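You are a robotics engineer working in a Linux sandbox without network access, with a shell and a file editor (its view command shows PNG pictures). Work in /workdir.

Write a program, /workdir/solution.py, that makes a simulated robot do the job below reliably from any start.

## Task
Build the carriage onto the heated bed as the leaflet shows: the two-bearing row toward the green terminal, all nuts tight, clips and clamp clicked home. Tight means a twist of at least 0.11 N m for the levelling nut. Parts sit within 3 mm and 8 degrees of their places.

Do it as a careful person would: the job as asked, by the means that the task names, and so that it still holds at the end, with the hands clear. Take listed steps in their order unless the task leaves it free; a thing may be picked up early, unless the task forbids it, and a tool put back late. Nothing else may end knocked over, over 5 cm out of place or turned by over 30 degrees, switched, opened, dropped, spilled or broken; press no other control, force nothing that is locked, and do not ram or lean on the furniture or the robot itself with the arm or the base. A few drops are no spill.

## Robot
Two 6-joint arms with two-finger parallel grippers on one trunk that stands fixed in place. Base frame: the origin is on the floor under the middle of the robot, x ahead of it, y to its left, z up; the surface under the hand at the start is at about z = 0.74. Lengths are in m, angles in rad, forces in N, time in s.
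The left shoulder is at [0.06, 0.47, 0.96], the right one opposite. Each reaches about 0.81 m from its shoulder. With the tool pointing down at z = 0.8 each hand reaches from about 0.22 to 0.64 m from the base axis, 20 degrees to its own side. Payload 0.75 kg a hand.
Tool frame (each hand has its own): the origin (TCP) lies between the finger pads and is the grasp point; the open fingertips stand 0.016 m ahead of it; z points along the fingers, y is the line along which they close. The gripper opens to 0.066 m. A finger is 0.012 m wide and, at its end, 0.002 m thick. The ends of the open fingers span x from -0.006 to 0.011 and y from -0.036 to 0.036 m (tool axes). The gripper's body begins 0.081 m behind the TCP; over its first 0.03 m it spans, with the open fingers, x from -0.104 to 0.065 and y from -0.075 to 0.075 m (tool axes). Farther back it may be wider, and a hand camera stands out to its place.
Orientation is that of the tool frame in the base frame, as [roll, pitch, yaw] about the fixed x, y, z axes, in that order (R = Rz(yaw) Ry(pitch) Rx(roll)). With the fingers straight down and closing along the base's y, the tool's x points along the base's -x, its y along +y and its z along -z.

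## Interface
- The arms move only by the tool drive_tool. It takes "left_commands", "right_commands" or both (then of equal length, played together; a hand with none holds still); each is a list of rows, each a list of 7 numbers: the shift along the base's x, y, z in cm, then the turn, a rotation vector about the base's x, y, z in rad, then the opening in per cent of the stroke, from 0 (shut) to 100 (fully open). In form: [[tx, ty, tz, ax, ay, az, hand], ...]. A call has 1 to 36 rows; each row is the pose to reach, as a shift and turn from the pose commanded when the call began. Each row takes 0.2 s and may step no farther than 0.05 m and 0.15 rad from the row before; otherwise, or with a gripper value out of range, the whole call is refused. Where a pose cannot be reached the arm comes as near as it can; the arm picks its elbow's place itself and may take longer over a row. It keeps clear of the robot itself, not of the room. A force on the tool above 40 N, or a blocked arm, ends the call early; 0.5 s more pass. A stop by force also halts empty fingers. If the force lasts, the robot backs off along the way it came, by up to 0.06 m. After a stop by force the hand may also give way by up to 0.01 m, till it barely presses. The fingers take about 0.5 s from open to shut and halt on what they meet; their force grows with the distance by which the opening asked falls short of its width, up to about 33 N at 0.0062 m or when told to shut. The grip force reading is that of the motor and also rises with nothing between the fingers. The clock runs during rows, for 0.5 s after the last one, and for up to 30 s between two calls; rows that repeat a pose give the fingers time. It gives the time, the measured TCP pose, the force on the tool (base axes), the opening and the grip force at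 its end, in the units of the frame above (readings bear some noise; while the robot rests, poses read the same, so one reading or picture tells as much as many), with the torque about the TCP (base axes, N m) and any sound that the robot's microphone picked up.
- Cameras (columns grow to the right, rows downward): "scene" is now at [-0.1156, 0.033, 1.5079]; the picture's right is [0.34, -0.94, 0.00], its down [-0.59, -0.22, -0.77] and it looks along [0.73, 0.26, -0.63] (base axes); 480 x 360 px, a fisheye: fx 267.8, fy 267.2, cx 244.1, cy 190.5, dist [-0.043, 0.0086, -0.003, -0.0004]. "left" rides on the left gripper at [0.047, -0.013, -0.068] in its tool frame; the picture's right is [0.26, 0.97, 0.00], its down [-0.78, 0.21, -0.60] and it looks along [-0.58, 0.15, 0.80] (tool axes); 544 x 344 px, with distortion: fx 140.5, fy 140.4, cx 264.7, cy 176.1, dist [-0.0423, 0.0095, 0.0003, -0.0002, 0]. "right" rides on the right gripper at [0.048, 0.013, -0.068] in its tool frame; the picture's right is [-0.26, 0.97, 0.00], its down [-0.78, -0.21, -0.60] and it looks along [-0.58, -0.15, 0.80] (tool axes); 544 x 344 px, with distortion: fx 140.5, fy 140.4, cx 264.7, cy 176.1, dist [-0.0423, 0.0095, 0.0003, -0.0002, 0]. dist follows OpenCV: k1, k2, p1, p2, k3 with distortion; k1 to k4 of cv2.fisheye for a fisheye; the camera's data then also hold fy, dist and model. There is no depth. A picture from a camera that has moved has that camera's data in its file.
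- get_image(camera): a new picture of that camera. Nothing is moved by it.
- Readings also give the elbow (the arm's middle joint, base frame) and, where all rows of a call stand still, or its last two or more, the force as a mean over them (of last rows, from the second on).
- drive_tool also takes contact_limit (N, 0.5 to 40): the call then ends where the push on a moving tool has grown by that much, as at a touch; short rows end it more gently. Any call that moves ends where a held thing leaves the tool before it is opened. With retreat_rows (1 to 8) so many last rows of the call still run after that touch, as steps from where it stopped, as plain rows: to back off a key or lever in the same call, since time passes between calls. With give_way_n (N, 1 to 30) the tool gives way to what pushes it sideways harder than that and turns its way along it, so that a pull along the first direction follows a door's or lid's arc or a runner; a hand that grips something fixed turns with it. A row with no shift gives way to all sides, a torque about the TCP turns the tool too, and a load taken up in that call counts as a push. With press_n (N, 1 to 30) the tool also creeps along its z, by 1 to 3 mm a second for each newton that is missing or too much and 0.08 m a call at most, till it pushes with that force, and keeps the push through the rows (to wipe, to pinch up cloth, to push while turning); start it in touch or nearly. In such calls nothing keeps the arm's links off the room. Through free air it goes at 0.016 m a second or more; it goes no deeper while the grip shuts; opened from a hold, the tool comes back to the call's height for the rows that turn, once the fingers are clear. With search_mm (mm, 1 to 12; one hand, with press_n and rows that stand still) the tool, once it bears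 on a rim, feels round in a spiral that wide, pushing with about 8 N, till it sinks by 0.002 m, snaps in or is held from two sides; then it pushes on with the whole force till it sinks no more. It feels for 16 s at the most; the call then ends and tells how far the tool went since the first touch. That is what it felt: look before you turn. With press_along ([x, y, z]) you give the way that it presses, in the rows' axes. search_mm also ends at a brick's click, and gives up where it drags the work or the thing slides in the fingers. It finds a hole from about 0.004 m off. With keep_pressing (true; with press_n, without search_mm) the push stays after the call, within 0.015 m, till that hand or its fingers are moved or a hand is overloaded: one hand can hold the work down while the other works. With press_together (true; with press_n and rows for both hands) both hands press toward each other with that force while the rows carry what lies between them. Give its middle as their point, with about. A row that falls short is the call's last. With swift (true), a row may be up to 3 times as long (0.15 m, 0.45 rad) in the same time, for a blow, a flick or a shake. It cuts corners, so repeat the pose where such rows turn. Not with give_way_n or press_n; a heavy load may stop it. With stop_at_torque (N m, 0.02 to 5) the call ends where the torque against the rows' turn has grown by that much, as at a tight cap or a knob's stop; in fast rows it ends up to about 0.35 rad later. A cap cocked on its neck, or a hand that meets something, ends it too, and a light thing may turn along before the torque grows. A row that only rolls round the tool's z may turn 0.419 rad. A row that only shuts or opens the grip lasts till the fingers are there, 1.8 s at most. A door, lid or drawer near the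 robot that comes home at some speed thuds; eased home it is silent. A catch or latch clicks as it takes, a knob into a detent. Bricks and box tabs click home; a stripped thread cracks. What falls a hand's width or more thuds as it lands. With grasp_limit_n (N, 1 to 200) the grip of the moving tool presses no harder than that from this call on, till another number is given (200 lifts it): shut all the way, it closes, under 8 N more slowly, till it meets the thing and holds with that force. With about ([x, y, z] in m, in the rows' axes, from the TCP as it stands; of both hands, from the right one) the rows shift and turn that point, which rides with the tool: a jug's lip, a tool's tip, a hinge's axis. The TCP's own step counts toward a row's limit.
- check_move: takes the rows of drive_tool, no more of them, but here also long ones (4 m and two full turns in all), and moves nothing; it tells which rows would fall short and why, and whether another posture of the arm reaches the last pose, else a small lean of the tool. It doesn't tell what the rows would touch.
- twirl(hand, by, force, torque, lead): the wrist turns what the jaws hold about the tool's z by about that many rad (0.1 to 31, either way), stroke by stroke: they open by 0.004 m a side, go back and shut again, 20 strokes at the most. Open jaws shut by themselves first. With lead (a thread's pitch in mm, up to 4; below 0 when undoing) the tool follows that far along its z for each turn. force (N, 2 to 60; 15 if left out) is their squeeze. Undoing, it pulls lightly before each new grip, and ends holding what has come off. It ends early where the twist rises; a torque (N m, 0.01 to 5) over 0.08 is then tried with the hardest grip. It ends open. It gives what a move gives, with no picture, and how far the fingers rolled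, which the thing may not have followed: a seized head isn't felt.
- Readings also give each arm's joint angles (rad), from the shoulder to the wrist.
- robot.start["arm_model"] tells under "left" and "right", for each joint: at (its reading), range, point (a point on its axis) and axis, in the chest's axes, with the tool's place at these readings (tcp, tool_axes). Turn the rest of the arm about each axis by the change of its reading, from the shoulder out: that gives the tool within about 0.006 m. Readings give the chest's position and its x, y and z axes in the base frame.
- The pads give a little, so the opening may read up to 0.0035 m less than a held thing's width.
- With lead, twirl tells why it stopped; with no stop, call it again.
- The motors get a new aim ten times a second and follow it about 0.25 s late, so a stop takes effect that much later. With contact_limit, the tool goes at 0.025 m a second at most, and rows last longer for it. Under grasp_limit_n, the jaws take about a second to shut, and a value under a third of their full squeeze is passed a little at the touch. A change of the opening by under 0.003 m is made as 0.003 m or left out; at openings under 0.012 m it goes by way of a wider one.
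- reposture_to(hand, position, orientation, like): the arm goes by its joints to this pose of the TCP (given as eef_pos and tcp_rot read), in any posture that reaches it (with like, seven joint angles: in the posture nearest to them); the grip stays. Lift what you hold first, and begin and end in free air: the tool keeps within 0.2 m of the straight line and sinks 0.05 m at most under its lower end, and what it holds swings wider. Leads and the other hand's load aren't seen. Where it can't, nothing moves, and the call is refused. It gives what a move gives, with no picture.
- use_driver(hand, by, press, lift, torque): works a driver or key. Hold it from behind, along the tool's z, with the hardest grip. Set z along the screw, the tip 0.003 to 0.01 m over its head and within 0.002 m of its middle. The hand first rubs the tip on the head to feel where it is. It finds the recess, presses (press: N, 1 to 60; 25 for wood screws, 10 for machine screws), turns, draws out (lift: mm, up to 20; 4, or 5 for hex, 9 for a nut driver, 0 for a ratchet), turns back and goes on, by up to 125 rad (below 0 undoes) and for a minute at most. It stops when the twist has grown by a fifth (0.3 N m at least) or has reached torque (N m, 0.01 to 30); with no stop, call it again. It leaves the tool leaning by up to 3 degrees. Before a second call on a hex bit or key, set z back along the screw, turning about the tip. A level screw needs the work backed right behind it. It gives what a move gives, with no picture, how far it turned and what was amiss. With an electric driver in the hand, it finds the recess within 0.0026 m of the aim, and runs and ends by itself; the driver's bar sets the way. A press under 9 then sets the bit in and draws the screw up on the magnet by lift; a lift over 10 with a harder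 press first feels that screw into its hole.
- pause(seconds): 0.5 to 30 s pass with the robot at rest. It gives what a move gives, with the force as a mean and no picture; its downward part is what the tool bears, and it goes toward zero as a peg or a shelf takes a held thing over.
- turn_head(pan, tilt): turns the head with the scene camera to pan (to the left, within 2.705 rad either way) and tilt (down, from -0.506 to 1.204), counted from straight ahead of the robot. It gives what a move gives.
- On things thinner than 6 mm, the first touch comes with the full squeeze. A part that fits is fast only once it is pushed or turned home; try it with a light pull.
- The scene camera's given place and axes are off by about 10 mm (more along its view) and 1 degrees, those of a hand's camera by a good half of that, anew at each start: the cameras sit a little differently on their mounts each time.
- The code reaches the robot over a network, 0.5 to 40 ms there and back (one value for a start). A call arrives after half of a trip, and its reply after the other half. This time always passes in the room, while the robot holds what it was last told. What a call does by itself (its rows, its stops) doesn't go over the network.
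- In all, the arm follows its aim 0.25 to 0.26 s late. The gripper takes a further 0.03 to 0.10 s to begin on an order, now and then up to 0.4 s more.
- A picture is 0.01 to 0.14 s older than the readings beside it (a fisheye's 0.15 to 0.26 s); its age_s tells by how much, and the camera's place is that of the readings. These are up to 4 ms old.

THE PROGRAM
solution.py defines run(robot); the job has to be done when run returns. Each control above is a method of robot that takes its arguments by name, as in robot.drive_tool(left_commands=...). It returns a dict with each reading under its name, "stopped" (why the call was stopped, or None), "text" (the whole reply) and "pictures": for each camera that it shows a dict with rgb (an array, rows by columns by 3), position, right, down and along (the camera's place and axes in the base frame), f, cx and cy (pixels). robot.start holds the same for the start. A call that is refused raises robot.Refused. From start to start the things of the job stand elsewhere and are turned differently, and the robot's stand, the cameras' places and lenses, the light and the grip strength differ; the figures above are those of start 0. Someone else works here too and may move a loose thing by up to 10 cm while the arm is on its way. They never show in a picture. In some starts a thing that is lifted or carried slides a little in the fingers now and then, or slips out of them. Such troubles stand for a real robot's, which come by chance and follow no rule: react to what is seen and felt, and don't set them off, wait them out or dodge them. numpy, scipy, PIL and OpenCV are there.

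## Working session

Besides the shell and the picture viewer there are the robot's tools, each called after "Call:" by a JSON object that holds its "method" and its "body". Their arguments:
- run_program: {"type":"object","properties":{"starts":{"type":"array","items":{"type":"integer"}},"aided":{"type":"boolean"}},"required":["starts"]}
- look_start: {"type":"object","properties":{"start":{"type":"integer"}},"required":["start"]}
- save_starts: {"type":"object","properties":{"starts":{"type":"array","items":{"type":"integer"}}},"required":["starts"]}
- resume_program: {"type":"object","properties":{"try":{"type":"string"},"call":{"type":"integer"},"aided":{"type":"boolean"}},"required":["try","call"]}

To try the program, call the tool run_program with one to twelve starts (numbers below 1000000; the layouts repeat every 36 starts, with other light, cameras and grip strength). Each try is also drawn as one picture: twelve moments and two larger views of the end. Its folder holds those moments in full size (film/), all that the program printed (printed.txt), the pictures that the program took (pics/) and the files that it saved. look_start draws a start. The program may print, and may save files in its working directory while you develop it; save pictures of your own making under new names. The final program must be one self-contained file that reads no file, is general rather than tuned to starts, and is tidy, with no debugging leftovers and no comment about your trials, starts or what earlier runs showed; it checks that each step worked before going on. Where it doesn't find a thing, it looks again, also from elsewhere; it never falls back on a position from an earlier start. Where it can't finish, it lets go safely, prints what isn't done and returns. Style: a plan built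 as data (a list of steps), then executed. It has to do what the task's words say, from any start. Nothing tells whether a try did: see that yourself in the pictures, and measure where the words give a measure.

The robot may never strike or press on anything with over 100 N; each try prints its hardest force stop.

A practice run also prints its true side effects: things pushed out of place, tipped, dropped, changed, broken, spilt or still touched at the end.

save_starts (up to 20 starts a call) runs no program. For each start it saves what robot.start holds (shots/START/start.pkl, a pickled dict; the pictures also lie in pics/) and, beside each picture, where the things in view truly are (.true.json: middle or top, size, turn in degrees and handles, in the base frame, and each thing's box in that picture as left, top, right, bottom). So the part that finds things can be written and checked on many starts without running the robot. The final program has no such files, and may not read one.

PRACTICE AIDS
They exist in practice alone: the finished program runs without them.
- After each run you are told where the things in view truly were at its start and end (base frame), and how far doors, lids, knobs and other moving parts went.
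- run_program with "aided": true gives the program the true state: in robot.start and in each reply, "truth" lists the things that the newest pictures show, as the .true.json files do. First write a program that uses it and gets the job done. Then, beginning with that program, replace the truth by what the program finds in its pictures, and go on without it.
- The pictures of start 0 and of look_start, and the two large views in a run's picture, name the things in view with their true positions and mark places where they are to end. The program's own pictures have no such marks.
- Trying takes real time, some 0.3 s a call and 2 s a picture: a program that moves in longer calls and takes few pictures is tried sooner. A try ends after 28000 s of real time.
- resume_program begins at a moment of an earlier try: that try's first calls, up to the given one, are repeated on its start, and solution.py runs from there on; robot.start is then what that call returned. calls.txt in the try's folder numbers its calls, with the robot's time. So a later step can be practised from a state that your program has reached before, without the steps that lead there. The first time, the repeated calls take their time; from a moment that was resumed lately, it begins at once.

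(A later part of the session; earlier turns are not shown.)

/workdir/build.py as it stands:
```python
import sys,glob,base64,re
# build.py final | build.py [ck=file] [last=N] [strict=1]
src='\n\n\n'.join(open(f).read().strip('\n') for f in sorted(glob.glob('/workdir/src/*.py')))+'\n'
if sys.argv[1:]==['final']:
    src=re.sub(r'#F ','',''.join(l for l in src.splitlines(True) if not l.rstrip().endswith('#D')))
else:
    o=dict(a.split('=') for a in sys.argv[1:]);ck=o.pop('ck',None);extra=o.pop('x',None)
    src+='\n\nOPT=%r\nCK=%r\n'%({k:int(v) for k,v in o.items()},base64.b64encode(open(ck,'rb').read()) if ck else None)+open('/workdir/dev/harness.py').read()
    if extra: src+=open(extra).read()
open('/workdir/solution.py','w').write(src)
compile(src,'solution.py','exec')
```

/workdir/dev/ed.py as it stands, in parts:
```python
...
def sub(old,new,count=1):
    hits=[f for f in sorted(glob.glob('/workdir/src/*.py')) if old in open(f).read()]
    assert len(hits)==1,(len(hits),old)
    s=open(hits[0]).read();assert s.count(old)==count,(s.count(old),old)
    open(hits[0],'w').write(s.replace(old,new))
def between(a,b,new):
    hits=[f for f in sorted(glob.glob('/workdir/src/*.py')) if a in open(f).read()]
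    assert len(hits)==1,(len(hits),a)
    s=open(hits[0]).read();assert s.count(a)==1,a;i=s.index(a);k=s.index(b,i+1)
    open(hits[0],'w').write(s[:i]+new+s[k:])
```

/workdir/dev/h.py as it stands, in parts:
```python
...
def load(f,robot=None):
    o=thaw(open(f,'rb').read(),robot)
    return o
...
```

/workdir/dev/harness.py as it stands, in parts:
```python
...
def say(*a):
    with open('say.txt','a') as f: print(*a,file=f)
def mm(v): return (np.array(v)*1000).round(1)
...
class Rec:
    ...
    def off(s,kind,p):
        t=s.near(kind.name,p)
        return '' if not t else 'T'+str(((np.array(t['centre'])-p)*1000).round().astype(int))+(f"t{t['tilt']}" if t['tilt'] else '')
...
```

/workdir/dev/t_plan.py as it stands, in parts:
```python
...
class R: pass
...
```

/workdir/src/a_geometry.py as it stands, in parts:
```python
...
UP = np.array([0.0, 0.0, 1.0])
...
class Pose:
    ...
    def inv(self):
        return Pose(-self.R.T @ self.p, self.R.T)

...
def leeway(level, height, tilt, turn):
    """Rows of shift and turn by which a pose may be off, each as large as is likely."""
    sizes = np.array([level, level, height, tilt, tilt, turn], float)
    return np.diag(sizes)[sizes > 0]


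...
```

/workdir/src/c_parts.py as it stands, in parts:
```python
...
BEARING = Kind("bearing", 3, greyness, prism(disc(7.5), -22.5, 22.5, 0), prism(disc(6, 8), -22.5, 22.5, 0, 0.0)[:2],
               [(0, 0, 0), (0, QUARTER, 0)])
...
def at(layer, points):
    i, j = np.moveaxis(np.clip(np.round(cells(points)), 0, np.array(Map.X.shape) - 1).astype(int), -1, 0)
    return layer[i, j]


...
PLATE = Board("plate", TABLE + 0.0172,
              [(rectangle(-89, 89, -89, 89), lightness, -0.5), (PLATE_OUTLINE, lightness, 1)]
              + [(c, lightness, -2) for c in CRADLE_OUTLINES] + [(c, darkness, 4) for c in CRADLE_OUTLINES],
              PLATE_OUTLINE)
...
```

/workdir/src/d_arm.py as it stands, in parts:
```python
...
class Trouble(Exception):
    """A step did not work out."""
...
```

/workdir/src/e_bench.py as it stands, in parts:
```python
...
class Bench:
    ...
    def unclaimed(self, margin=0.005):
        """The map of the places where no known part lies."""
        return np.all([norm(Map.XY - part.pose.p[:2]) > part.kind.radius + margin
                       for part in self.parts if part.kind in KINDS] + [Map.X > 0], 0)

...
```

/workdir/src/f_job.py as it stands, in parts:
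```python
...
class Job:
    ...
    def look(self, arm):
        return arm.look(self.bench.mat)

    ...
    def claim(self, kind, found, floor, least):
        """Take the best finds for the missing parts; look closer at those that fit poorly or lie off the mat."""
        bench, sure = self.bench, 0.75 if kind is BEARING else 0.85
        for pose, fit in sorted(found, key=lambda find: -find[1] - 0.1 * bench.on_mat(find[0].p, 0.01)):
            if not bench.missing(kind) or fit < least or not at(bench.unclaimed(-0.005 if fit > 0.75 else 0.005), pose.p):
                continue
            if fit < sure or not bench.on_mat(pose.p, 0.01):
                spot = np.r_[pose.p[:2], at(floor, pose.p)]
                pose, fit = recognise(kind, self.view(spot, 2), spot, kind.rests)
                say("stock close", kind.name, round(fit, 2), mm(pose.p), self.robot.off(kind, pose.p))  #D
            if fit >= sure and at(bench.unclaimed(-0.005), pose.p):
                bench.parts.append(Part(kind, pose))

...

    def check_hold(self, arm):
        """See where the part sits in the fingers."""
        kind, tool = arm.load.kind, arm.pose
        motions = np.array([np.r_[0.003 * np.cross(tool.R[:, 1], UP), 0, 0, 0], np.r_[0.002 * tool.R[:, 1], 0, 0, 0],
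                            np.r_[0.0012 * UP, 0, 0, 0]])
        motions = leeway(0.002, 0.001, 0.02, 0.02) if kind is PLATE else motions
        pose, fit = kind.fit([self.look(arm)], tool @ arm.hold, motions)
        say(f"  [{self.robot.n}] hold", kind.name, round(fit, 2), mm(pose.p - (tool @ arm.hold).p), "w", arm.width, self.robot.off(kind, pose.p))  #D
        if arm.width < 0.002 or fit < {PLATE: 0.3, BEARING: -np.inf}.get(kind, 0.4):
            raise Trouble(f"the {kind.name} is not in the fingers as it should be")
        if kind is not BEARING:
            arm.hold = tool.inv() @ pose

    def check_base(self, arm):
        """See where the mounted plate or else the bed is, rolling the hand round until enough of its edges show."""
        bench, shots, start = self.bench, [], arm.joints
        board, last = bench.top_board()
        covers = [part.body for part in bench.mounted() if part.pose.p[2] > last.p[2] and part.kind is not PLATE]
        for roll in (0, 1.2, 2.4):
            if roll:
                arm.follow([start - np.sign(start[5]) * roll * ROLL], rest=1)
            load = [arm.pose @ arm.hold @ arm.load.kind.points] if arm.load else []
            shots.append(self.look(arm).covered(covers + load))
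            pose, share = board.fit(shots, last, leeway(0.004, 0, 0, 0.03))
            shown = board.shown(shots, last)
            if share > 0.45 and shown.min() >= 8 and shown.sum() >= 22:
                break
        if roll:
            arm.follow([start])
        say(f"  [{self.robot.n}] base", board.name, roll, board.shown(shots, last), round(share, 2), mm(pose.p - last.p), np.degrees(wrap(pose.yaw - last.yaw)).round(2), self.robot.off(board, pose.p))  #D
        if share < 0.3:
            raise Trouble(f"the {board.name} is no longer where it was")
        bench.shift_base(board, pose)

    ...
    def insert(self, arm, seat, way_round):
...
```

```bash
cd /workdir && sed -n 301,600p src/f_job.py; cat dev/harness.py
```

```text
        arm.dip(goal, 0.008)
        show(arm, goal, "set down")  #D
        part.pose, part.moves = pose.shifted((arm.pose.p - goal.p) * [1, 1, 0]), part.moves + 1
        self.let_go(arm)

    def shift(self, part, move):
        """Take a part and set it down elsewhere."""
        before = part.pose
        self.take(part, move)
        self.set_down(move.arm, move.place @ move.pick.inv() @ before)

    # ------------------------------------------------------------ the bed

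    def draw_bed(self):
        """Clear a way and draw the bed to where its nuts can be turned from above."""
        bench = self.bench
        for _ in range(3):
            if screw_reach(bench.bed).max() < UPRIGHT_REACH + (0.012 if bench.mounted() else 0.003):
                return
            haul, planned = plan_haul(self.arms, bench), bench.bed
            say("haul", mm(haul.path[-1].p), np.degrees(haul.path[-1].yaw).round(), [lean_of(g[0]) for g in haul.tools])  #D
            for part in in_the_way(bench, haul.path):
                picks = ways_to_take(self.arms, bench, part)
                self.shift(part, plan_set_down(self.arms, bench, part, picks, keep_free=reserved(haul.path)))
            self.lead_bed(haul, planned)
        raise Trouble("the bed did not come within reach")

    def lead_bed(self, haul, planned):
        starts = []
        for arm, grasp, tools in zip(self.arms, haul.grasps, haul.tools):
            arm.opening = grasp.width + 0.016
            arm.travel(above(tools[0]).shifted([0, 0.09 * arm.sign, 0.02]))
        for arm, tools in zip(self.arms, haul.tools):
            arm.move(above(tools[0]), rest=1)
            self.check_base(arm)
            starts.append(self.bench.bed @ planned.inv() @ tools[0])
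            arm.rehearse(starts[-1].raised(0.03))
            if not arm.come_down(starts[-1], 0.018, 0.003):
                raise Trouble("the fingers did not get down beside a screw of the bed")
        for arm, grasp in zip(self.arms, haul.grasps):
            if not -0.0028 < arm.grip(0, 15) - grasp.width < 0.004:
                raise Trouble("the grip on a screw of the bed failed")
        paths = {arm: [arm.joints_for(a.toward(b, share)) + arm.bias for a, b in zip([start] + tools[1:], tools[1:]) for share in (0.5, 1)]
                 for arm, start, tools in zip(self.arms, starts, haul.tools)}
        for _ in range(2):
            aims = {arm: arm.aims(paths[arm]) for arm in self.arms}
            count = max(map(len, aims.values()))
            drive(self.robot, {arm: rows + rows[-1:] * (count - len(rows)) for arm, rows in aims.items()})
            for arm, tools in zip(self.arms, haul.tools): show(arm, tools[-1], "hauled")  #D
            paths = {arm: [paths[arm][-1] + arm.joints_for(tools[-1]) - arm.joints] for arm, tools in zip(self.arms, haul.tools)}
        for arm in self.arms:
            arm.relax()
            arm.grip(arm.width + 0.012)
        self.bench.shift_base(BED, haul.path[-1])
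        shots = []
        for arm in self.arms:
            arm.move(above(arm.pose), rest=1)
            shots.append(self.look(arm))
        board, pose = self.bench.top_board()
        self.bench.shift_base(board, self.find_board(board, shots, pose, [pose.p[2] - board.top]))
        for arm in self.arms:
            arm.move(arm.pose.shifted([0, 0.09 * arm.sign, 0.02]))

    # ------------------------------------------------------------ mounting

    def mount(self, kind, count):
        """Go on until that many parts of a kind are mounted."""
        bench = self.bench
        for part in bench.mounted(kind):
            if FITTINGS[kind].clicks and not part.tight:
                self.press_again(part)
        for _ in range(8):
            if len(bench.mounted(kind)) >= count:
                return
            for part in bench.loose(kind) if kind is CLAMP else []:
                if not part.inspected:
                    self.inspect(part)
            part, move, seat = plan_mounting(self.arms, bench, kind)
            if seat is None:
                self.shift(part, move)
                continue
            way_round = bench.seat(kind, seat).inv() @ move.place @ move.pick.inv() @ part.pose
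            if kind is PLATE:
                self.use(move.arm).travel(above(move.place), rest=1)
                self.check_base(move.arm)
            self.take(part, move)
            self.insert(move.arm, seat, way_round)
        raise Trouble(f"no {kind.name} came to lie so that it could be mounted")

    def insert(self, arm, seat, way_round):
        bench, part = self.bench, arm.load
        kind, fitting = part.kind, FITTINGS[part.kind]

        def tool(height):
            return (bench.seat(kind, seat) @ way_round).raised(height) @ arm.hold.inv()

        def height():
            return (arm.pose @ arm.hold).p[2] - bench.seat(kind, seat).p[2]

        def sinks(offset):
            """Go down step by step for as long as the part follows."""
            arm.dip(tool(fitting.rim - 0.006).shifted(offset), 0.010)
            reached = arm.pose.p - tool(0).p
            say(f"  [{self.robot.n}] tap", mm(offset)[:2], "h", mm(height()), "xy", mm(reached)[:2], "F", (arm.force[2] - unloaded).round(1), self.robot.gap(kind, seat))  #D
            if norm((reached - offset)[:2]) > 0.008:
                raise Trouble(f"the hand is held off the seat of a {kind.name}")
            search.missed(offset, reached, height() - fitting.rim)
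            if height() > fitting.rim - 0.003:
                return False
            for level in fitting.levels:
                arm.lower(tool(level).shifted(offset))
                say(f"  [{self.robot.n}] low h", mm(height()), "F", (arm.force[2] - unloaded).round(1), self.robot.gap(kind, seat))  #D
                if height() > level + 0.0045:
                    return False
            return not fitting.clicks or self.press_home(arm, unloaded)

        arm.trying = [tool(0)]
        for tap in range(24):
            if tap % 8 == 0:
                arm.travel(above(tool(fitting.rim + 0.03)), rest=1, step=0.02 if kind is PLATE else 0.03)
                if kind is not PLATE:
                    self.check_base(arm)
                self.check_hold(arm)
                arm.rehearse(tool(fitting.rim + 0.008), 2)
                search, unloaded = Search(0.0011 + 0.0001 * tap), arm.force[2]
            if sinks(search.aim()):
                break
            if height() < fitting.rim - 0.003:
                arm.move(tool(fitting.rim + 0.008), step=0.006)
        else:
            raise Trouble(f"a {kind.name} did not go onto its seat")
        part.pose, part.seat, part.tight = bench.seat(kind, seat), seat, fitting.clicks
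        self.let_go(arm)
        self.check_seated(part, self.look(arm))

    def press_home(self, arm, unloaded):
        """Press harder step by step until the part clicks; gives whether it did."""
        arm.sounds = ""
        for _ in range(10):
            if arm.sounds or arm.force[2] - unloaded > 28 or norm(arm.force) > 33:
                break
            arm.press(4)
            say(f"  [{self.robot.n}] press F", (arm.force[2] - unloaded).round(1), mm(arm.pose.p), arm.sounds)  #D
        arm.relax()
        return max(map(arm.sounds.rfind, ("snap", "click"))) > arm.sounds.rfind("pop")

    def press_again(self, part):
        """Make sure of a part that sits on its seat but was not heard to click."""
        ways = ways_to_mount(self.arms, self.bench, part.kind, part.pose)
        move = cheapest(part.kind, ways, ways)
        self.grasp(part, move)
        self.press_home(move.arm, move.arm.force[2])
        part.tight = True
        self.let_go(move.arm)

    def check_seated(self, part, shot):
        kind = part.kind
        pose, fit = kind.fit([shot], part.pose, leeway(0.003, 0.001, 0, 0.02) if kind is PLATE else leeway(0.004, 0, 0, 0))
        say(f"  [{self.robot.n}] seated", kind.name, round(fit, 2), mm(pose.p - part.pose.p), self.robot.gap(kind, part.seat))  #D
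        if fit < (0.3 if kind is PLATE else 0.65) or norm(pose.p - part.pose.p) > 0.004:
            part.seat = None if kind is PLATE else part.seat
            raise Trouble(f"a {kind.name} does not sit on its seat")
        if kind is PLATE:
            part.pose = pose

    # ------------------------------------------------------------ tightening

    def tighten(self, seat):
        """Turn a nut down stroke by stroke, until the twist at the wrist shows that it is tight."""
        bench = self.bench
        nut = next(part for part in bench.mounted(NUT) if part.seat == seat)
        if nut.tight:
            return
        arm = self.use(min(self.arms, key=lambda arm: norm((nut.pose.p - SHOULDER[arm.side])[:2])))

        def tool():
            point = bench.seat(NUT, seat).p + 0.011 * UP
            for lean in (0, 0.025, 0.05, 0.075):
                pose = tool_pose(point, arm.outward(point), lean)
                if arm.slack(pose.raised(0.05)) > 0.06:
                    return arm.rig.tool(arm.joints_for(pose) * (1 - ROLL) - NUT_STROKE * ROLL)
            raise Trouble("a nut is out of reach")

        arm.opening = NUT_OPENING
        arm.travel(tool().raised(0.045), rest=1)
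        self.check_base(arm)
        bench.reseat()
        arm.rehearse(tool().raised(0.026))
        for stroke in range(12):
            pose, fit = NUT.fit([self.look(arm)], nut.pose, sliding(NUT, nut.pose))
            if fit < 0.7:
                raise Trouble("a nut is no longer where it was")
            bench.shift_base(BED, bench.bed.shifted(pose.p - nut.pose.p))
            if norm(arm.pose.p - tool().p) > 0.004:
                if not arm.come_down(tool(), 0.018, 0.0022):
                    raise Trouble("the fingers did not get down beside a nut")
                arm.relax(0.3)
            show(arm, tool(), f"stroke {stroke} fit {fit:.2f}")  #D
            if abs(arm.grip(0) - 0.038) > 0.003:
                raise Trouble("the grip on a nut failed")
            self.turn_nut(arm, nut)
            bench.reseat()
            if nut.tight:
                return self.let_go(arm)
            arm.grip(NUT_OPENING)
            arm.roll(-NUT_STROKE)
        raise Trouble("a nut did not come tight")

    def turn_nut(self, arm, nut):
        """One stroke: in one go while the nut surely runs free, else in steps that end once it is tight."""
        twists = [0.0]
        while arm.aim[5] < NUT_STROKE - 0.01 and not nut.tight:
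            step = 0.15 if twists[-1] > NUT_SNUG else 0.4 if nut.stiff else max(0.4, NUT_FREE_TURN - nut.turned)
            angle = min(NUT_STROKE, arm.aim[5] + step)
            nut.turned, nut.stiff = nut.turned + angle - arm.aim[5], True
            arm.roll(angle, **({"stop_at_torque": 0.25} if step > 1 else {}))
            nut.stiff = step < 1 or arm.twist > NUT_SNUG
            say(f"  [{self.robot.n}] turned {nut.turned:.1f} twist {arm.twist:.2f}", arm.width, self.robot.gap(NUT, nut.seat), self.robot.near("bed", np.zeros(3))["yaw"] if self.robot.truth else "")  #D
            if arm.width < 0.034:
                raise Trouble("a nut slipped from the fingers")
            twists.append(arm.twist)
            nut.tight = len(twists) > 2 and (min(twists[-2:]) > NUT_TIGHT or min(twists[-7:]) > NUT_SNUG)

    # ------------------------------------------------------------ finishing, and starting afresh after trouble

    def finish(self):
        """Look the carriage over and take the hands away."""
        self.find_mounted(self.view(self.bench.plate.pose.p, 4))
        self.clear_hands()
        for kind in filter(self.bench.missing, KINDS):
            raise Trouble(f"a {kind.name} is missing from the carriage")

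    def clear_hands(self):
        """Let go of what is mounted, put back what is not, and take the arms away."""
        for arm in self.arms:
            arm.failed, arm.trying = arm.failed + arm.trying, []
            if arm.load and (arm.width < 0.002 or arm.load.seat is not None):
                arm.load = None
            if arm.opening == 0:
                arm.relax()
            if arm.opening == 0 and not arm.load:
                self.let_go(arm)
            if arm.pose.p[2] < TRAVEL - 0.01:
                arm.move(above(arm.pose), step=0.015)
        for arm in self.arms:
            arm.adrift = True
            self.park(arm)
        for arm in self.arms:
            if arm.load:
                self.set_down(arm, arm.load.pose)
                self.park(arm)


PLAN = [("look over the table", Job.survey),
        ("draw the bed within reach", Job.draw_bed),
        *[(f"put on spacer {n}", Job.mount, SPACER, n) for n in (1, 2, 3, 4)],
        ("put on the plate", Job.mount, PLATE, 1),
        *[(f"put on nut {n}", Job.mount, NUT, n) for n in (1, 2, 3, 4)],
        *[(f"tighten nut {seat + 1}", Job.tighten, seat) for seat in (0, 2, 1, 3)],
        *[(f"lay in bearing {n}", Job.mount, BEARING, n) for n in (1, 2, 3)],
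        *[(f"click home clip {n}", Job.mount, CLIP, n) for n in (1, 2, 3)],
        ("click home the belt clamp", Job.mount, CLAMP, 1),
        ("check the carriage", Job.finish)]
ATTEMPTS = 5


def run(robot):
    """Work through the plan. After any trouble it is taken from the top: steps whose work still holds pass at once."""
    robot = Rec(robot)  #D
    job, failures, number = robot.restored() or Job(robot), Counter(), robot.first  #D
    #F job, failures, number = Job(robot), Counter(), 0
    while number < len(PLAN) and max(failures.values(), default=0) < ATTEMPTS:
        title, action, *details = PLAN[number]
        robot.checkpoint(job, number, title)  #D
        if number >= robot.last: return robot.save()  #D
        try:
            action(job, *details)
            number += 1
        except Exception as trouble:
            print(f"{title}: {trouble}")
            if not isinstance(trouble, Trouble): say(traceback.format_exc())  #D
            say(f"TROUBLE [{robot.n}] {title}: {trouble}")  #D
            if robot.strict: return robot.save()  #D
            failures[number] += 1
            number = 0
    if number == len(PLAN):
        print("The carriage is built.")
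        return robot.save()  #D
        #F return
    try:
        job.clear_hands()
    except Exception as trouble:
        print(f"The hands could not be taken away: {trouble}")
    print("Not done:", "; ".join(step[0] for step in PLAN[max(failures):]))
    robot.save()  #D
# ---- development harness
import pickle, time, os, io, base64, traceback
np.set_printoptions(precision=4, suppress=True, linewidth=200, legacy='1.25')
def say(*a):
    with open('say.txt','a') as f: print(*a,file=f)
def mm(v): return (np.array(v)*1000).round(1)
def lean_of(T): return round(float(np.arccos(min(1,-T.R[2,2]))*np.sign(-T.R[2,0])),2)
def show(arm,goal,tag=''):
    P=arm.pose; say(f'  [{arm.robot.n}] {tag} {arm.side[0]} miss',mm(goal.p-P.p),np.degrees(norm(vector_of(goal.R@P.R.T))).round(1),'F',arm.force,'w',arm.width)
def _make(name): return object.__new__(globals()[name])
def _tuple(name,v): return globals()[name](*v)
SINGLE=['SPACER','NUT','BEARING','CLIP','CLAMP','BED','PLATE','RACK']
CLASSES=['Pose','Arm','Job','Bench','Part','Calibration','Shot']
def freeze(o):
    class P(pickle.Pickler):
        def persistent_id(s,x):
            if type(x).__name__=='Rec': return 'robot'
            for n in SINGLE+CLASSES+['_make']:
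                if x is globals()[n]: return n
        def reducer_override(s,x):
            if type(x).__name__ in CLASSES:
                d=dict(x.__dict__)
                if type(x).__name__=='Shot':
                    d['rgb']=x.rgb.astype(np.float16);d.pop('ridges',None)
                return _make,(type(x).__name__,),d
            return NotImplemented
    b=io.BytesIO();P(b).dump(o);return b.getvalue()
def thaw(b,robot=None):
    class U(pickle.Unpickler):
        def persistent_load(s,n): return robot if n=='robot' else globals()[n]
    return U(io.BytesIO(b)).load()
NAMES={'spacer':'spacer','nut':'nut','bearing':'linear bearing','clip':'clip','clamp':'clamp','bed':'bed','plate':'plate','rack':'zzz'}
REC=[]
class Rec:
    def __init__(s, robot):
        REC.append(s)
        s.r=robot; s.start=robot.start; s.Refused=robot.Refused; s.log=[]; s.n=0; s.truth=robot.start.get('truth') or []; s.t0=time.time()
        s.first=0; s.last=OPT.get('last',99); s.strict=OPT.get('strict',0); s.job=None; s.clock=0
    def __getattr__(s, name):
        if name.startswith('__'): raise AttributeError(name)
        def call(**kw):
            r=getattr(s.r,name)(**kw); s.n+=1
            if r.get('truth'): s.truth=r['truth']
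            s.clock=r.get('clock',s.clock)
            if name=='get_image' and s.job and s.job.bench and kw['camera']!='scene':
                arm=[a for a in s.job.arms if a.side==kw['camera']][0]
                s.log.append((s.n,kw['camera'],arm.joints,arm.width,r['pictures'][kw['camera']],r.get('truth')))
            return r
        return call
    def restored(s):
        if not CK: return None
        s.n,s.first,job=thaw(base64.b64decode(CK),s)
        for a in job.arms: a.take(s.start); a.__dict__.setdefault('adrift',False); a.__dict__.setdefault('failed',[]); a.__dict__.setdefault('trying',[])
        for p in job.bench.parts: p.__dict__.setdefault('turned',0.0);p.__dict__.setdefault('stiff',False)
        job.bench.__dict__.setdefault('clutter',np.zeros(Map.X.shape,np.float32))
        return job
    def checkpoint(s,job,number,title):
        if number<=s.__dict__.get('top',-1): return
        s.top=number; s.job=job; open(f'ck{number}.pkl','wb').write(freeze((s.n,number,job))); say(f'== {number} {title} call {s.n} t {s.clock:.0f} real {time.time()-s.t0:.0f}'); s.flush()
    def keep(s,name,o): open(name+'.pkl','wb').write(freeze(o))
    def flush(s):
        with open('looks.pkl','ab') as f:
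            for l in s.log: pickle.dump(l,f)
        s.log=[]
    def save(s):
        s.flush(); say(f'END call {s.n} t {s.clock:.0f} real {time.time()-s.t0:.0f}')
    def near(s,name,p):
        t=[t for t in s.truth if t['name'].endswith(NAMES[name])]
        return min(t,key=lambda t:norm(np.array(t['centre'])-p)) if t else None
    def off(s,kind,p):
        t=s.near(kind.name,p)
        return '' if not t else 'T'+str(((np.array(t['centre'])-p)*1000).round().astype(int))+(f"t{t['tilt']}" if t['tilt'] else '')
    def askew(s,kind,pose):
        t=s.near(kind.name,pose.p)
        return None if not t else round(float(np.degrees(wrap(np.arctan2(-pose.R[1,2],-pose.R[0,2])-np.radians(t['yaw']+90)))))
    def gap(s,kind,seat):
        b=s.near('bed',np.zeros(3))
        if not b: return ''
        f=FITTINGS[kind];S=flat(*b['centre'][:2],np.radians(b['yaw']),BED.top+(0.022 if f.base is PLATE else 0))@f.seats[seat]
        t=s.near(kind.name,S.p)
        return '' if not t else 'G'+str(((np.array(t['centre'])-S.p)*1000).round().astype(int))+f" t{t['tilt']} y{t['yaw']:.0f}"

_run=run
def run(robot):
    try: _run(robot)
    except Exception:
        say(traceback.format_exc()); print('CRASH',traceback.format_exc().splitlines()[-1])
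        if REC: REC[-1].save()
```

```bash
cd /workdir && cat dev/ed.py && grep -h "hover" runs/04[0-5]*/say.txt | awk '{print $3}' | sort -n | uniq -c | head -30; grep -n -A1 "take clip" runs/045_start30/say.txt | head -20; cat dev/t_sv.py; cat dev/dry.py | head -60
```

```text
import glob
def sub(old,new,count=1):
    hits=[f for f in sorted(glob.glob('/workdir/src/*.py')) if old in open(f).read()]
    assert len(hits)==1,(len(hits),old)
    s=open(hits[0]).read();assert s.count(old)==count,(s.count(old),old)
    open(hits[0],'w').write(s.replace(old,new))
def between(a,b,new):
    hits=[f for f in sorted(glob.glob('/workdir/src/*.py')) if a in open(f).read()]
    assert len(hits)==1,(len(hits),a)
    s=open(hits[0]).read();assert s.count(a)==1,a;i=s.index(a);k=s.index(b,i+1)
    open(hits[0],'w').write(s[:i]+new+s[k:])
      1 -0.8
      1 -0.41
      2 -0.0
      6 0.0
      1 0.07
      1 0.11
      1 0.3
      1 0.31
      1 0.43
      1 0.53
      2 0.76
      1 0.77
      1 0.8
      1 0.82
      3 0.83
      1 0.84
      4 0.86
      2 0.87
     10 0.88
      6 0.89
      8 0.9
     12 0.91
      9 0.92
      6 0.93
      6 0.94
      9 0.95
     41 0.96
    100 0.97
     77 0.98
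    108 0.99
37:[222] take clip left [386.4   8.6 747. ] 0.9 leans -0.0 -0.0
38-  [225] hover 0.96 [-0.4  0.   0. ] T[-4  5  0]t90
--
351:[962] take clip left [375.2 207.4 747. ] 1.03 leans 0.85 -0.72
352-  [965] hover 0.98 [-0.3  0.3  0. ] T[-6  5  0]t90
--
367:[989] take clip left [371.8 129.1 747. ] 1.7 leans -0.0 -0.0
368-   joint route left [-0.7803  0.6683  1.5056 -0.9241  0.6265 -1.664 ] [-0.8461  0.5039  1.6264  0.0121  1.0569  2.3462]
--
373:[1002] take clip left [370.  140.5 747. ] 0.8 leans 0.85 -0.72
374-  [1005] hover 0.98 [0.4 0.2 0. ] T[-5  5  0]t90
--
389:[1031] take clip right [ 638.8 -154.3  747. ] 2.02 leans -0.4 -0.4
390-  [1034] hover 0.96 [ 1.1 -0.   0. ] T[-2  8  0]t90
--
394:[1043] take clip right [ 519.8 -151.1  747. ] 0.86 leans 0.72 -0.85
395-  [1046] hover 0.97 [ 0.1 -0.5  0. ] T[-2  8  0]t90
"""offline: survey's stock on recorded tours.  args: run[:ck:lo:hi]"""
import sys;sys.path.insert(0,'/workdir/dev')
from h import *
import time
for a in sys.argv[1:]:
    run,*r=a.split(':');t0=time.time()
    job=job_of(run,int(r[0]) if r else 1);L=[]
    G['say']=lambda *x:L.append(' '.join(map(str,x)))
    if r: S=list(looks(run,job,int(r[1]),int(r[2])).values())
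    else: S=sum(survey(run).values(),[]);job.bench=Bench(job.bench.mat)
    n=[0];Job.view=lambda s,p,k:(n.__setitem__(0,n[0]+1),S if k>1 else [])[1]
    job.find_boards(S);job.find_mounted(S);job.find_loose(S);b=job.bench
    print(a,'views',n[0],'missing',[k.name for k in KINDS if b.missing(k)],'mounted',len(b.mounted()),'clutter',int((b.clutter>0).sum()),f'{time.time()-t0:.0f}s',flush=True)
    if os.environ.get('V') or n[0]: print('\n'.join(l[:170] for l in L if os.environ.get('V') or l.startswith('stock') and 'seat' not in l))
"""kinematic dry run with perfect vision: catches programming errors and routes"""
import sys,os;sys.path.insert(0,'/workdir/dev')
from t_plan import *
import m
G=m.__dict__;G['OPT']={};G['CK']=None;exec(open('/workdir/dev/harness.py').read(),G)
class Fake:
    Refused=KeyError
    def __init__(s,st):
        s.start=pickle.load(open(f'/workdir/shots/{st}/start.pkl','rb'));s.rep=dict(s.start);s.rows=0
    def drive_tool(s,**kw):
        r=dict(s.rep,stopped=None,text='')
        for a in s.job.arms:
            rows=kw.get(a.side+'_commands')
            if not rows: continue
            assert 1<=len(rows)<=36;prev=np.zeros(7);s.rows+=len(rows)+2.5;P0=forward(a.side,a.aim)
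            for row in np.array(rows):
                assert norm(row[:3]-prev[:3])<=5,row
                v=vector_of(rot_of(row[3:6])@rot_of(prev[3:6]).T);P=Pose(P0.p+row[:3]/100,rot_of(row[3:6])@P0.R)
                assert norm(v)<=0.15 or (norm(v)<0.419 and norm(np.cross(v,P.R[:,2]))<1e-3),v
                prev=row;q=inverse(a.side,P);assert q is not None and (q>JOINT_LOW-0.03).all() and (q<JOINT_HIGH+0.03).all(),q
                for b in s.job.arms:
                    if b is not a and len(kw)<2 or b is not a and 'grasp_limit_n' in kw: s.gap=min(s.gap,gap_between(P,b.pose) if norm(P.p-b.pose.p)<0.35 else 1)
            q=q+sag(q)-a.play;T=forward(a.side,q);r[a.side+'_eef_pos']=T.p;r[a.side+'_tcp_rot']=Rotation.from_matrix(T.R).as_euler('xyz')
            r[a.side+'_width']=max(row[6]/100*0.066,s.w);r['heard']='snap' if a.load else ''
            r[a.side+'_ft_torque']=[0,0,0.1+0.3*(s.job.bench is not None and any(p.turned>38 and not p.tight for p in s.job.bench.parts))]
        s.rep=r;return r
    def reposture_to(s,**k): return s.rep
    def turn_head(s,**k): return s.rep
    def get_image(s,camera): return s.start
for st in map(int,sys.argv[1:]):
    os.chdir('/workdir');arms,b=world(st);os.chdir('/tmp');open('say.txt','w');f=Fake(st);f.w=0.004;f.k=0;f.gap=1
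    G['calibrate']=lambda *a:(b.mat,1);Kind.fit=Board.fit=lambda s,shots,pose,*a:(pose,0.99)
    def stock(s,shots): s.bench=b
    Job.find_boards=stock;Job.find_mounted=Job.find_loose=lambda *a:0;Shot.covered=lambda s,*a:s;Shot.balance=lambda *a:1;Shot.hide=lambda *a:1
    if not hasattr(Job,'i0'): Job.i0=Job.__init__;Job.t0=Job.grasp
    def init(s,r): Job.i0(s,r);f.job=s
    def take(s,p,mv):
        f.w=mv.grasp.width;Job.t0(s,p,mv)
    def lead(s,*a): f.w=0.004;Job.l0(s,*a)
    if not hasattr(Job,'l0'): Job.l0=Job.lead_bed;Job.g0=Job.tighten
    Job.__init__=init;Job.grasp=take;Job.lead_bed=lead;Job.tighten=lambda s,k:(setattr(f,'w',0.038),Job.g0(s,k));G['Rec'].keep=lambda *a:0;G['Rec'].flush=lambda *a:0;G['OPT']['strict']=1
    print(st,end=' ');run(f);print('   sim s',round(f.rows*0.2),'joint routes',open('say.txt').read().count('joint route'),'gap',round(f.gap,3),flush=True)
```

```bash
cd /workdir && cat > /tmp/e1.py <<'EOF'
import sys;sys.path.insert(0,'/workdir/dev')
from ed import *
sub('''        bench, sure = self.bench, 0.75 if kind is BEARING else 0.85
''','''        bench, (sure, enough) = self.bench, (0.75, 0.75) if kind is BEARING else (0.85, 0.8)
''')
sub('''            if fit >= sure and at(bench.unclaimed(-0.005), pose.p):''','''            if fit >= enough and at(bench.unclaimed(-0.005), pose.p):''')
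between('''    def check_hold(self, arm):''','''    def check_base(self''','''    def check_hold(self, arm):
        """See where the part sits in the fingers; a bearing is hidden by them, so its length has to tell."""
        kind, tool = arm.load.kind, arm.pose
        if arm.width < (0.04 if kind is BEARING else 0.002):
            raise Trouble(f"the {kind.name} is no longer in the fingers")
        if kind is BEARING:
            return
        motions = np.array([np.r_[0.003 * np.cross(tool.R[:, 1], UP), 0, 0, 0], np.r_[0.002 * tool.R[:, 1], 0, 0, 0],
                            np.r_[0.0012 * UP, 0, 0, 0]])
        motions = leeway(0.002, 0.001, 0.02, 0.02) if kind is PLATE else motions
        pose, fit = kind.fit([self.look(arm)], tool @ arm.hold, motions)
        say(f"  [{self.robot.n}] hold", kind.name, round(fit, 2), mm(pose.p - (tool @ arm.hold).p), "w", arm.width, self.robot.off(kind, pose.p))  #D
        if fit < (0.3 if kind is PLATE else 0.4):
            raise Trouble(f"the {kind.name} is not in the fingers as it should be")
        arm.hold = tool.inv() @ pose

''')
EOF
python3 /tmp/e1.py; grep -h "hold bearing" runs/04[0-5]*/say.txt | sed 's/.* w //' | awk '{print $1}' | sort -n | uniq -c | head -30; python3 build.py; (time python3 dev/dry.py 0 15 22) 2>&1 | tail -12
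```

```text
      2 0.0439
      3 0.044
     42 0.0441
     22 0.0442
      3 0.0443
0 The carriage is built.
   sim s 997 joint routes 1 gap 0.06
15 The carriage is built.
   sim s 960 joint routes 0 gap 0.06
22 The carriage is built.
   sim s 1018 joint routes 2 gap 0.06

real	0m38.517s
user	0m38.290s
sys	0m0.198s
```

```bash
cd /workdir && (time python3 dev/t_sv.py 045_start15 045_start30 045_start2 045_start18 045_start22) 2>&1 | tail -40
```

```text
stock clamp 1 [(0.96, 302.9, -63.5, '')]
stock clip 1 [(0.8, 639.8, -153.9, ''), (0.62, 386.2, 228.4, ''), (0.62, 385.6, 228.7, ''), (0.62, 409.5, 6.5, '')]
stock close clip 0.68 [ 639.9 -154.3  747. ] 
stock close clip 0.64 [ 635.1 -137.9  754.5] 
stock close clip 0.46 [362.1   2.8 752. ] 
045_start2 views 8 missing [] mounted 0 clutter 8269 26s
stock rack 0.93
stock rack 0.86
stock rack 0.94
stock nut 4 [(0.99, 639.1, -198.9, ''), (0.99, 338.4, -244.4, ''), (0.99, 504.1, -132.8, ''), (0.98, 360.2, 7.6, '')]
stock spacer 4 [(0.95, 388.0, 288.4, ''), (0.94, 394.5, 179.4, ''), (0.92, 311.7, 188.3, ''), (0.92, 324.0, 226.0, '')]
stock clip 3 [(0.97, 623.1, -113.4, ''), (0.8, 623.0, 40.5, ''), (0.71, 285.8, -178.6, ''), (0.66, 644.1, -102.7, ''), (0.61, 612.9, -129.9, '')]
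stock close clip 0.8 [623.   40.5 751. ] 
stock clamp 1 [(0.95, 403.2, 136.0, '')]
stock clip 1 [(0.71, 641.7, -124.3, ''), (0.71, 285.8, -178.6, ''), (0.7, 641.9, -124.0, ''), (0.68, 615.2, 37.0, ''), (0.65, 643.6, -101.6, ''), (0.61, 613.4, -130.3, ''
stock close clip 0.91 [ 290.5 -179.   747. ] 
045_start18 views 1 missing [] mounted 0 clutter 9491 14s
stock rack 0.94
stock rack 0.89
stock rack 0.84
stock nut 4 [(1.0, 643.7, -262.9, ''), (0.99, 479.0, -119.5, ''), (0.99, 284.9, -233.2, ''), (0.99, 485.6, -219.4, '')]
stock close nut 1.0 [ 643.6 -262.9  748.5] 
stock spacer 4 [(0.96, 387.1, 240.5, ''), (0.96, 304.7, 224.3, ''), (0.94, 299.0, -68.7, ''), (0.94, 297.3, 36.6, ''), (0.6, 492.1, -123.4, '')]
stock clip 3 [(0.98, 543.0, -101.7, ''), (0.98, 378.0, 130.9, ''), (0.97, 614.0, -185.2, '')]
stock clamp 1 [(0.99, 287.7, 269.7, '')]
045_start22 views 3 missing [] mounted 0 clutter 12768 15s
stock rack 0.94
stock rack 0.87
stock rack 0.87
stock nut 4 [(1.0, 658.9, -337.9, ''), (1.0, 516.8, -322.1, ''), (0.99, 566.6, -233.9, ''), (0.99, 367.0, -75.6, '')]
stock close nut 1.0 [ 658.9 -337.9  748.5] 
stock close nut 1.0 [ 516.8 -322.1  748.5] 
stock spacer 4 [(0.97, 374.6, 243.6, ''), (0.97, 653.8, -90.6, ''), (0.96, 432.5, -154.0, ''), (0.96, 398.7, -137.9, ''), (0.82, 720.6, 142.5, ''), (0.64, 525.3, -316.9, 
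stock clip 3 [(0.98, 315.7, 6.0, ''), (0.98, 508.9, -177.0, ''), (0.94, 400.0, -334.3, ''), (0.75, 617.0, -35.3, '')]
stock close clip 0.94 [ 400.1 -334.2  747. ] 
stock clamp 1 [(0.99, 361.7, 135.4, '')]

real	1m40.499s
user	1m40.105s
sys	0m0.507s
```

```bash
cd /workdir && cat dev/h.py; python3 - <<'EOF'
import json,glob
for s in (18,2,30,15):
    for f in glob.glob(f'/workdir/shots/{s}/pics/*scene.true.json')+glob.glob(f'/workdir/shots/{s}/*scene.true.json'):
        t=json.load(open(f))
        t=t if isinstance(t,list) else t.get('things',t)
        print(s,[(x['name'],x['centre'],x['yaw']) for x in t if 'bed' in x['name'] or 'clip' in x['name']])
EOF
python3 dev/t_sv.py 045_start15 045_start30 2>&1 | cut -c1-200
```

```text
"""load sources + harness for offline work"""
import sys,os;sys.path.insert(0,'/workdir/dev')
import m
G=m.__dict__;G['OPT']={};G['CK']=None;exec(open('/workdir/dev/harness.py').read(),G)
G['say']=print
globals().update({k:v for k,v in G.items() if not k.startswith('__')})
sys.path.insert(0,'/workdir');import tl,json
def load(f,robot=None):
    o=thaw(open(f,'rb').read(),robot)
    return o
def survey(run):
    S=load(f'/workdir/runs/{run}/survey.pkl')
    for s in S:
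        for sh in S[s]: sh.rgb=sh.rgb.astype(np.float32)
    return S
class Dummy(Rec):
    def __init__(s,truth=()): s.truth=list(truth);s.n=0
def looks(run,job,lo=0,hi=1e9):
    out={}
    with open(f'/workdir/runs/{run}/looks.pkl','rb') as f:
        while 1:
            try: n,side,q,w,pic,truth=pickle.load(f)
            except EOFError: break
            if not lo<=n<=hi: continue
            arm=[a for a in job.arms if a.side==side][0]
            sh=Shot(pic,arm.rig.camera(q),q);sh.tool=arm.rig.tool(q);sh.side=side;sh.truth=truth;sh.width=w
            for sg in(-1,1): sh.hide(sh.tool@finger(w,sg))
            sh.balance(job.bench.mat);out[n]=sh
    return out
def job_of(run,k): return load(f'/workdir/runs/{run}/ck{k}.pkl',Dummy())[2]
_job_of=job_of
def job_of(run,k):
    j=_job_of(run,k)
    for a in j.arms: a.__dict__.setdefault('failed',[]);a.__dict__.setdefault('trying',[])
    if j.bench: j.bench.__dict__.setdefault('clutter',np.zeros(Map.X.shape,np.float32))
    return j
18 [('heated bed', [0.521, 0.037, 0.76], -91.0), ('bearing clip', [0.377, 0.131, 0.747], 158.0), ('bearing clip', [0.616, -0.184, 0.747], -22.0)]
2 [('heated bed', [0.534, 0.03, 0.76], -83.0), ('bearing clip', [0.288, -0.178, 0.747], -151.0), ('bearing clip', [0.655, -0.336, 0.747], 75.0)]
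30 [('heated bed', [0.521, -0.013, 0.76], 88.0), ('bearing clip', [0.369, 0.213, 0.747], -19.0), ('bearing clip', [0.382, 0.014, 0.747], -88.0)]
15 [('heated bed', [0.513, -0.015, 0.76], -89.0), ('bearing clip', [0.573, -0.229, 0.747], 60.0), ('bearing clip', [0.54, -0.182, 0.747], 96.0), ('bearing clip', [0.331, -0.149, 0.747], 63.0)]
045_start15 views 3 missing [] mounted 0 clutter 11114 15s
stock rack 0.94
stock rack 0.91
stock rack 0.91
stock nut 4 [(1.0, 389.5, -318.4, ''), (1.0, 508.3, -234.1, ''), (0.99, 616.0, -317.9, ''), (0.99, 523.2, -325.5, '')]
stock close nut 1.0 [ 389.4 -318.3  748.5] 
stock close nut 0.99 [ 616.  -317.9  748.5] 
stock close nut 0.99 [ 523.2 -325.5  748.5] 
stock spacer 4 [(0.96, 685.3, -158.4, ''), (0.96, 392.9, 262.5, ''), (0.96, 380.4, 186.6, ''), (0.95, 323.0, 15.3, ''), (0.94, 284.0, 207.1, ''), (0.62, 534.2, -322.7, ''
stock clip 3 [(0.98, 576.3, -226.7, ''), (0.98, 334.0, -147.2, ''), (0.98, 542.7, -180.1, ''), (0.71, 603.6, -11.3, ''), (0.68, 566.7, -174.9, '')]
stock clamp 1 [(0.99, 381.6, -41.2, ''), (0.99, 381.7, -41.2, '')]
045_start30 views 12 missing ['clip'] mounted 0 clutter 0 31s
stock rack 0.84
stock rack 0.91
stock rack 0.92
stock nut 4 [(0.99, 562.0, -180.0, ''), (0.99, 528.1, -330.8, ''), (0.99, 592.4, -319.5, ''), (0.98, 289.6, -263.0, '')]
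stock close nut 0.99 [ 528.1 -330.8  748.5] 
stock close nut 0.99 [ 592.4 -319.5  748.5] 
stock spacer 4 [(0.95, 373.3, 60.8, ''), (0.95, 273.8, 215.0, ''), (0.93, 273.1, 2.4, ''), (0.93, 323.6, 93.4, ''), (0.6, 538.6, -331.4, '')]
stock clip 3 [(0.98, 375.1, 207.5, ''), (0.97, 386.1, 8.7, ''), (0.8, 639.8, -153.9, ''), (0.64, 386.3, 228.6, '')]
stock close clip 0.68 [ 639.9 -154.3  747. ] 
stock clamp 1 [(0.96, 302.9, -63.5, '')]
stock clip 1 [(0.8, 639.8, -153.9, ''), (0.62, 386.2, 228.4, ''), (0.62, 385.6, 228.7, ''), (0.62, 409.5, 6.5, '')]
stock close clip 0.68 [ 639.9 -154.3  747. ] 
stock close clip 0.64 [ 635.1 -137.9  754.5] 
stock close clip 0.46 [362.1   2.8 752. ] 
```

```bash
cd /workdir && sed -n 1,36p runs/045_start30/say.txt | cut -c1-220; cat dev/t_v2.py; python3 dev/t_v2.py 045_start30 CLIP 0.639 -0.154
```

```text
== 0 look over the table call 0 t 0 real 0
mat [ 0.2457 -0.3038  0.74  ] -0.010931630431730377 0.9731064763995609
board rack [0.76] 0.76 [ 421.7 -190.1  744.5] 
board plate [0.86] 0.86 [516.7 198.4 757.2] T[-6  7  5]
board bed [0.89] 0.89 [524.9 -20.  743. ] T[-4  7 17]
stock rack [0.84, 0.9, 0.92]
stock nut 4 [(0.99, 562.0, -180.0, 'T[-2  7 -1]'), (0.99, 592.4, -319.5, 'T[ 1  8 -1]'), (0.99, 528.1, -330.8, 'T[ 0  7 -1]'), (0.98, 289.6, -263.0, 'T[-1  4 -1]')]
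stock spacer 4 [(0.95, 373.3, 60.8, 'T[-4  5  0]'), (0.94, 273.8, 215.0, 'T[-7  4  0]'), (0.93, 273.1, 2.4, 'T[-5  5  0]'), (0.93, 323.6, 93.4, 'T[-5  5  0]')]
stock clip 3 [(0.98, 375.1, 207.5, 'T[-6  5  0]t90'), (0.97, 386.1, 8.7, 'T[-4  5  0]t90'), (0.79, 639.7, -153.8, 'T[-2  8  0]t90'), (0.62, 386.1, 228.5, 'T[-17 -16   0]t90')]
stock clamp 1 [(0.96, 302.9, -63.6, '')]
stock clip 1 [(0.79, 639.7, -153.8, 'T[-2  8  0]t90'), (0.63, 386.2, 228.7, 'T[-17 -16   0]t90'), (0.63, 393.8, 200.0, 'T[-25  13   0]t90'), (0.63, 409.7, 7.0, 'T[-41 206   0]t90')]
stock close clip 0.84 [ 638.5 -154.4  747. ] T[0 8 0]t90
stock close clip 0.39 [ 639.4 -134.5  747. ] T[ -1 -11   0]t90
stock close clip 0.97 [385.8   8.6 747. ] T[-4  5  0]t90
== 1 draw the bed within reach call 104 t 182 real 339
haul [390.   0. 743.] 90.0 [-0.25, -0.25]
[104] take spacer left [373.3  60.8 749. ] 0.9 leans 0.0 0.0
  [107] hover 0.0 [0. 0. 0.] T[46 54  0]
TROUBLE [107] draw the bed within reach: a spacer is no longer where it was
board rack [0.75] 0.75 [ 422.3 -190.4  744.5] 
board plate [0.84] 0.84 [516.6 198.4 757.2] T[-6  7  5]
board bed [0.85] 0.85 [524.9 -20.2 743. ] T[-4  7 17]
stock rack [0.85, 0.87, 0.92]
stock nut 4 [(0.99, 562.5, -180.2, 'T[-3  7 -1]'), (0.99, 592.8, -319.6, 'T[ 0  8 -1]'), (0.99, 528.5, -330.8, 'T[-1  7 -1]'), (0.99, 289.6, -263.0, 'T[-1  4 -1]')]
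stock spacer 4 [(0.94, 323.8, 93.3, 'T[-5  5  0]'), (0.94, 424.2, 108.7, 'T[-105  -11    0]'), (0.93, 274.0, 214.7, 'T[-7  4  0]'), (0.92, 273.3, 2.2, 'T[-5  5  0]')]
stock clip 3 [(0.97, 386.4, 8.6, 'T[-4  5  0]t90'), (0.97, 375.0, 207.4, 'T[-6  6  0]t90'), (0.8, 639.3, -153.9, 'T[-1  8  0]t90')]
stock clamp 1 [(0.97, 303.4, -63.4, 'T[-4  4  0]t90')]
stock clip 1 [(0.8, 639.3, -153.9, 'T[-1  8  0]t90')]
stock close clip 0.84 [ 638.7 -154.2  747. ] T[-1  8  0]t90
stock close clip 0.37 [ 639.3 -135.1  754.5] T[ -1 -11  -8]t90
stock close clip 0.73 [365.7   6.1 747. ] T[16  8  0]t90
haul [380. -20. 743.] 96.0 [-0.25, -0.25]
[210] take spacer left [273.3   2.2 749. ] 0.9 leans 0.0 0.0
  [213] hover 0.97 [-1.  -0.1  0. ] T[-4  5  0]
  [214] down l miss [ 0.9 -0.3 -0.5] 0.1 F [ 0.8 -1.   2.5] w 0.0299
  [220] set down l miss [ 0.9 -2.3 -0.6] 0.4 F [-1.4  0.7  6.3] w 0.0142
import sys;sys.path.insert(0,'/workdir/dev')
from h import *
run=sys.argv[1];kind=G[sys.argv[2]];spot=np.array([float(sys.argv[3]),float(sys.argv[4]),TABLE])
S=sum(survey(run).values(),[])
pose,fit=recognise(kind,S,spot,kind.rests[:1]);print(pose.p,np.degrees(pose.yaw),fit)
sh=clearest(S,pose.p,0.7*kind.radius,6);ims=[]
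for s in sh:
    w=Window(kind,s,pose,0.7,0.003);print(norm(s.pose.p-pose.p).round(3),w.agreement(pose),kind.fit([s],pose,sliding(kind,pose))[1])
    c=np.round(s.project(pose.p)).astype(int);pad=cv2.copyMakeBorder(s.rgb.clip(0,255).astype(np.uint8),30,30,30,30,0)
    im=cv2.resize(pad[c[1]:c[1]+60,c[0]:c[0]+60],None,fx=6,fy=6,interpolation=cv2.INTER_CUBIC);i2=im.copy()
    for p in s.project(pose@kind.points): cv2.circle(i2,tuple(np.round((p-c+30.5)*6).astype(int)),1,(255,0,0),-1)
    ims.append(np.vstack([im,i2]))
cv2.imwrite('/tmp/m.png',np.hstack(ims)[...,::-1])
[ 0.6393 -0.1537  0.747 ] 13.202200801299547 0.6931684568162276
0.218 0.6931794338764995 0.5821959002130325
0.259 0.8992583851023572 0.9095314579396161
0.297 0.6718954022481421 0.8793398722132971
```

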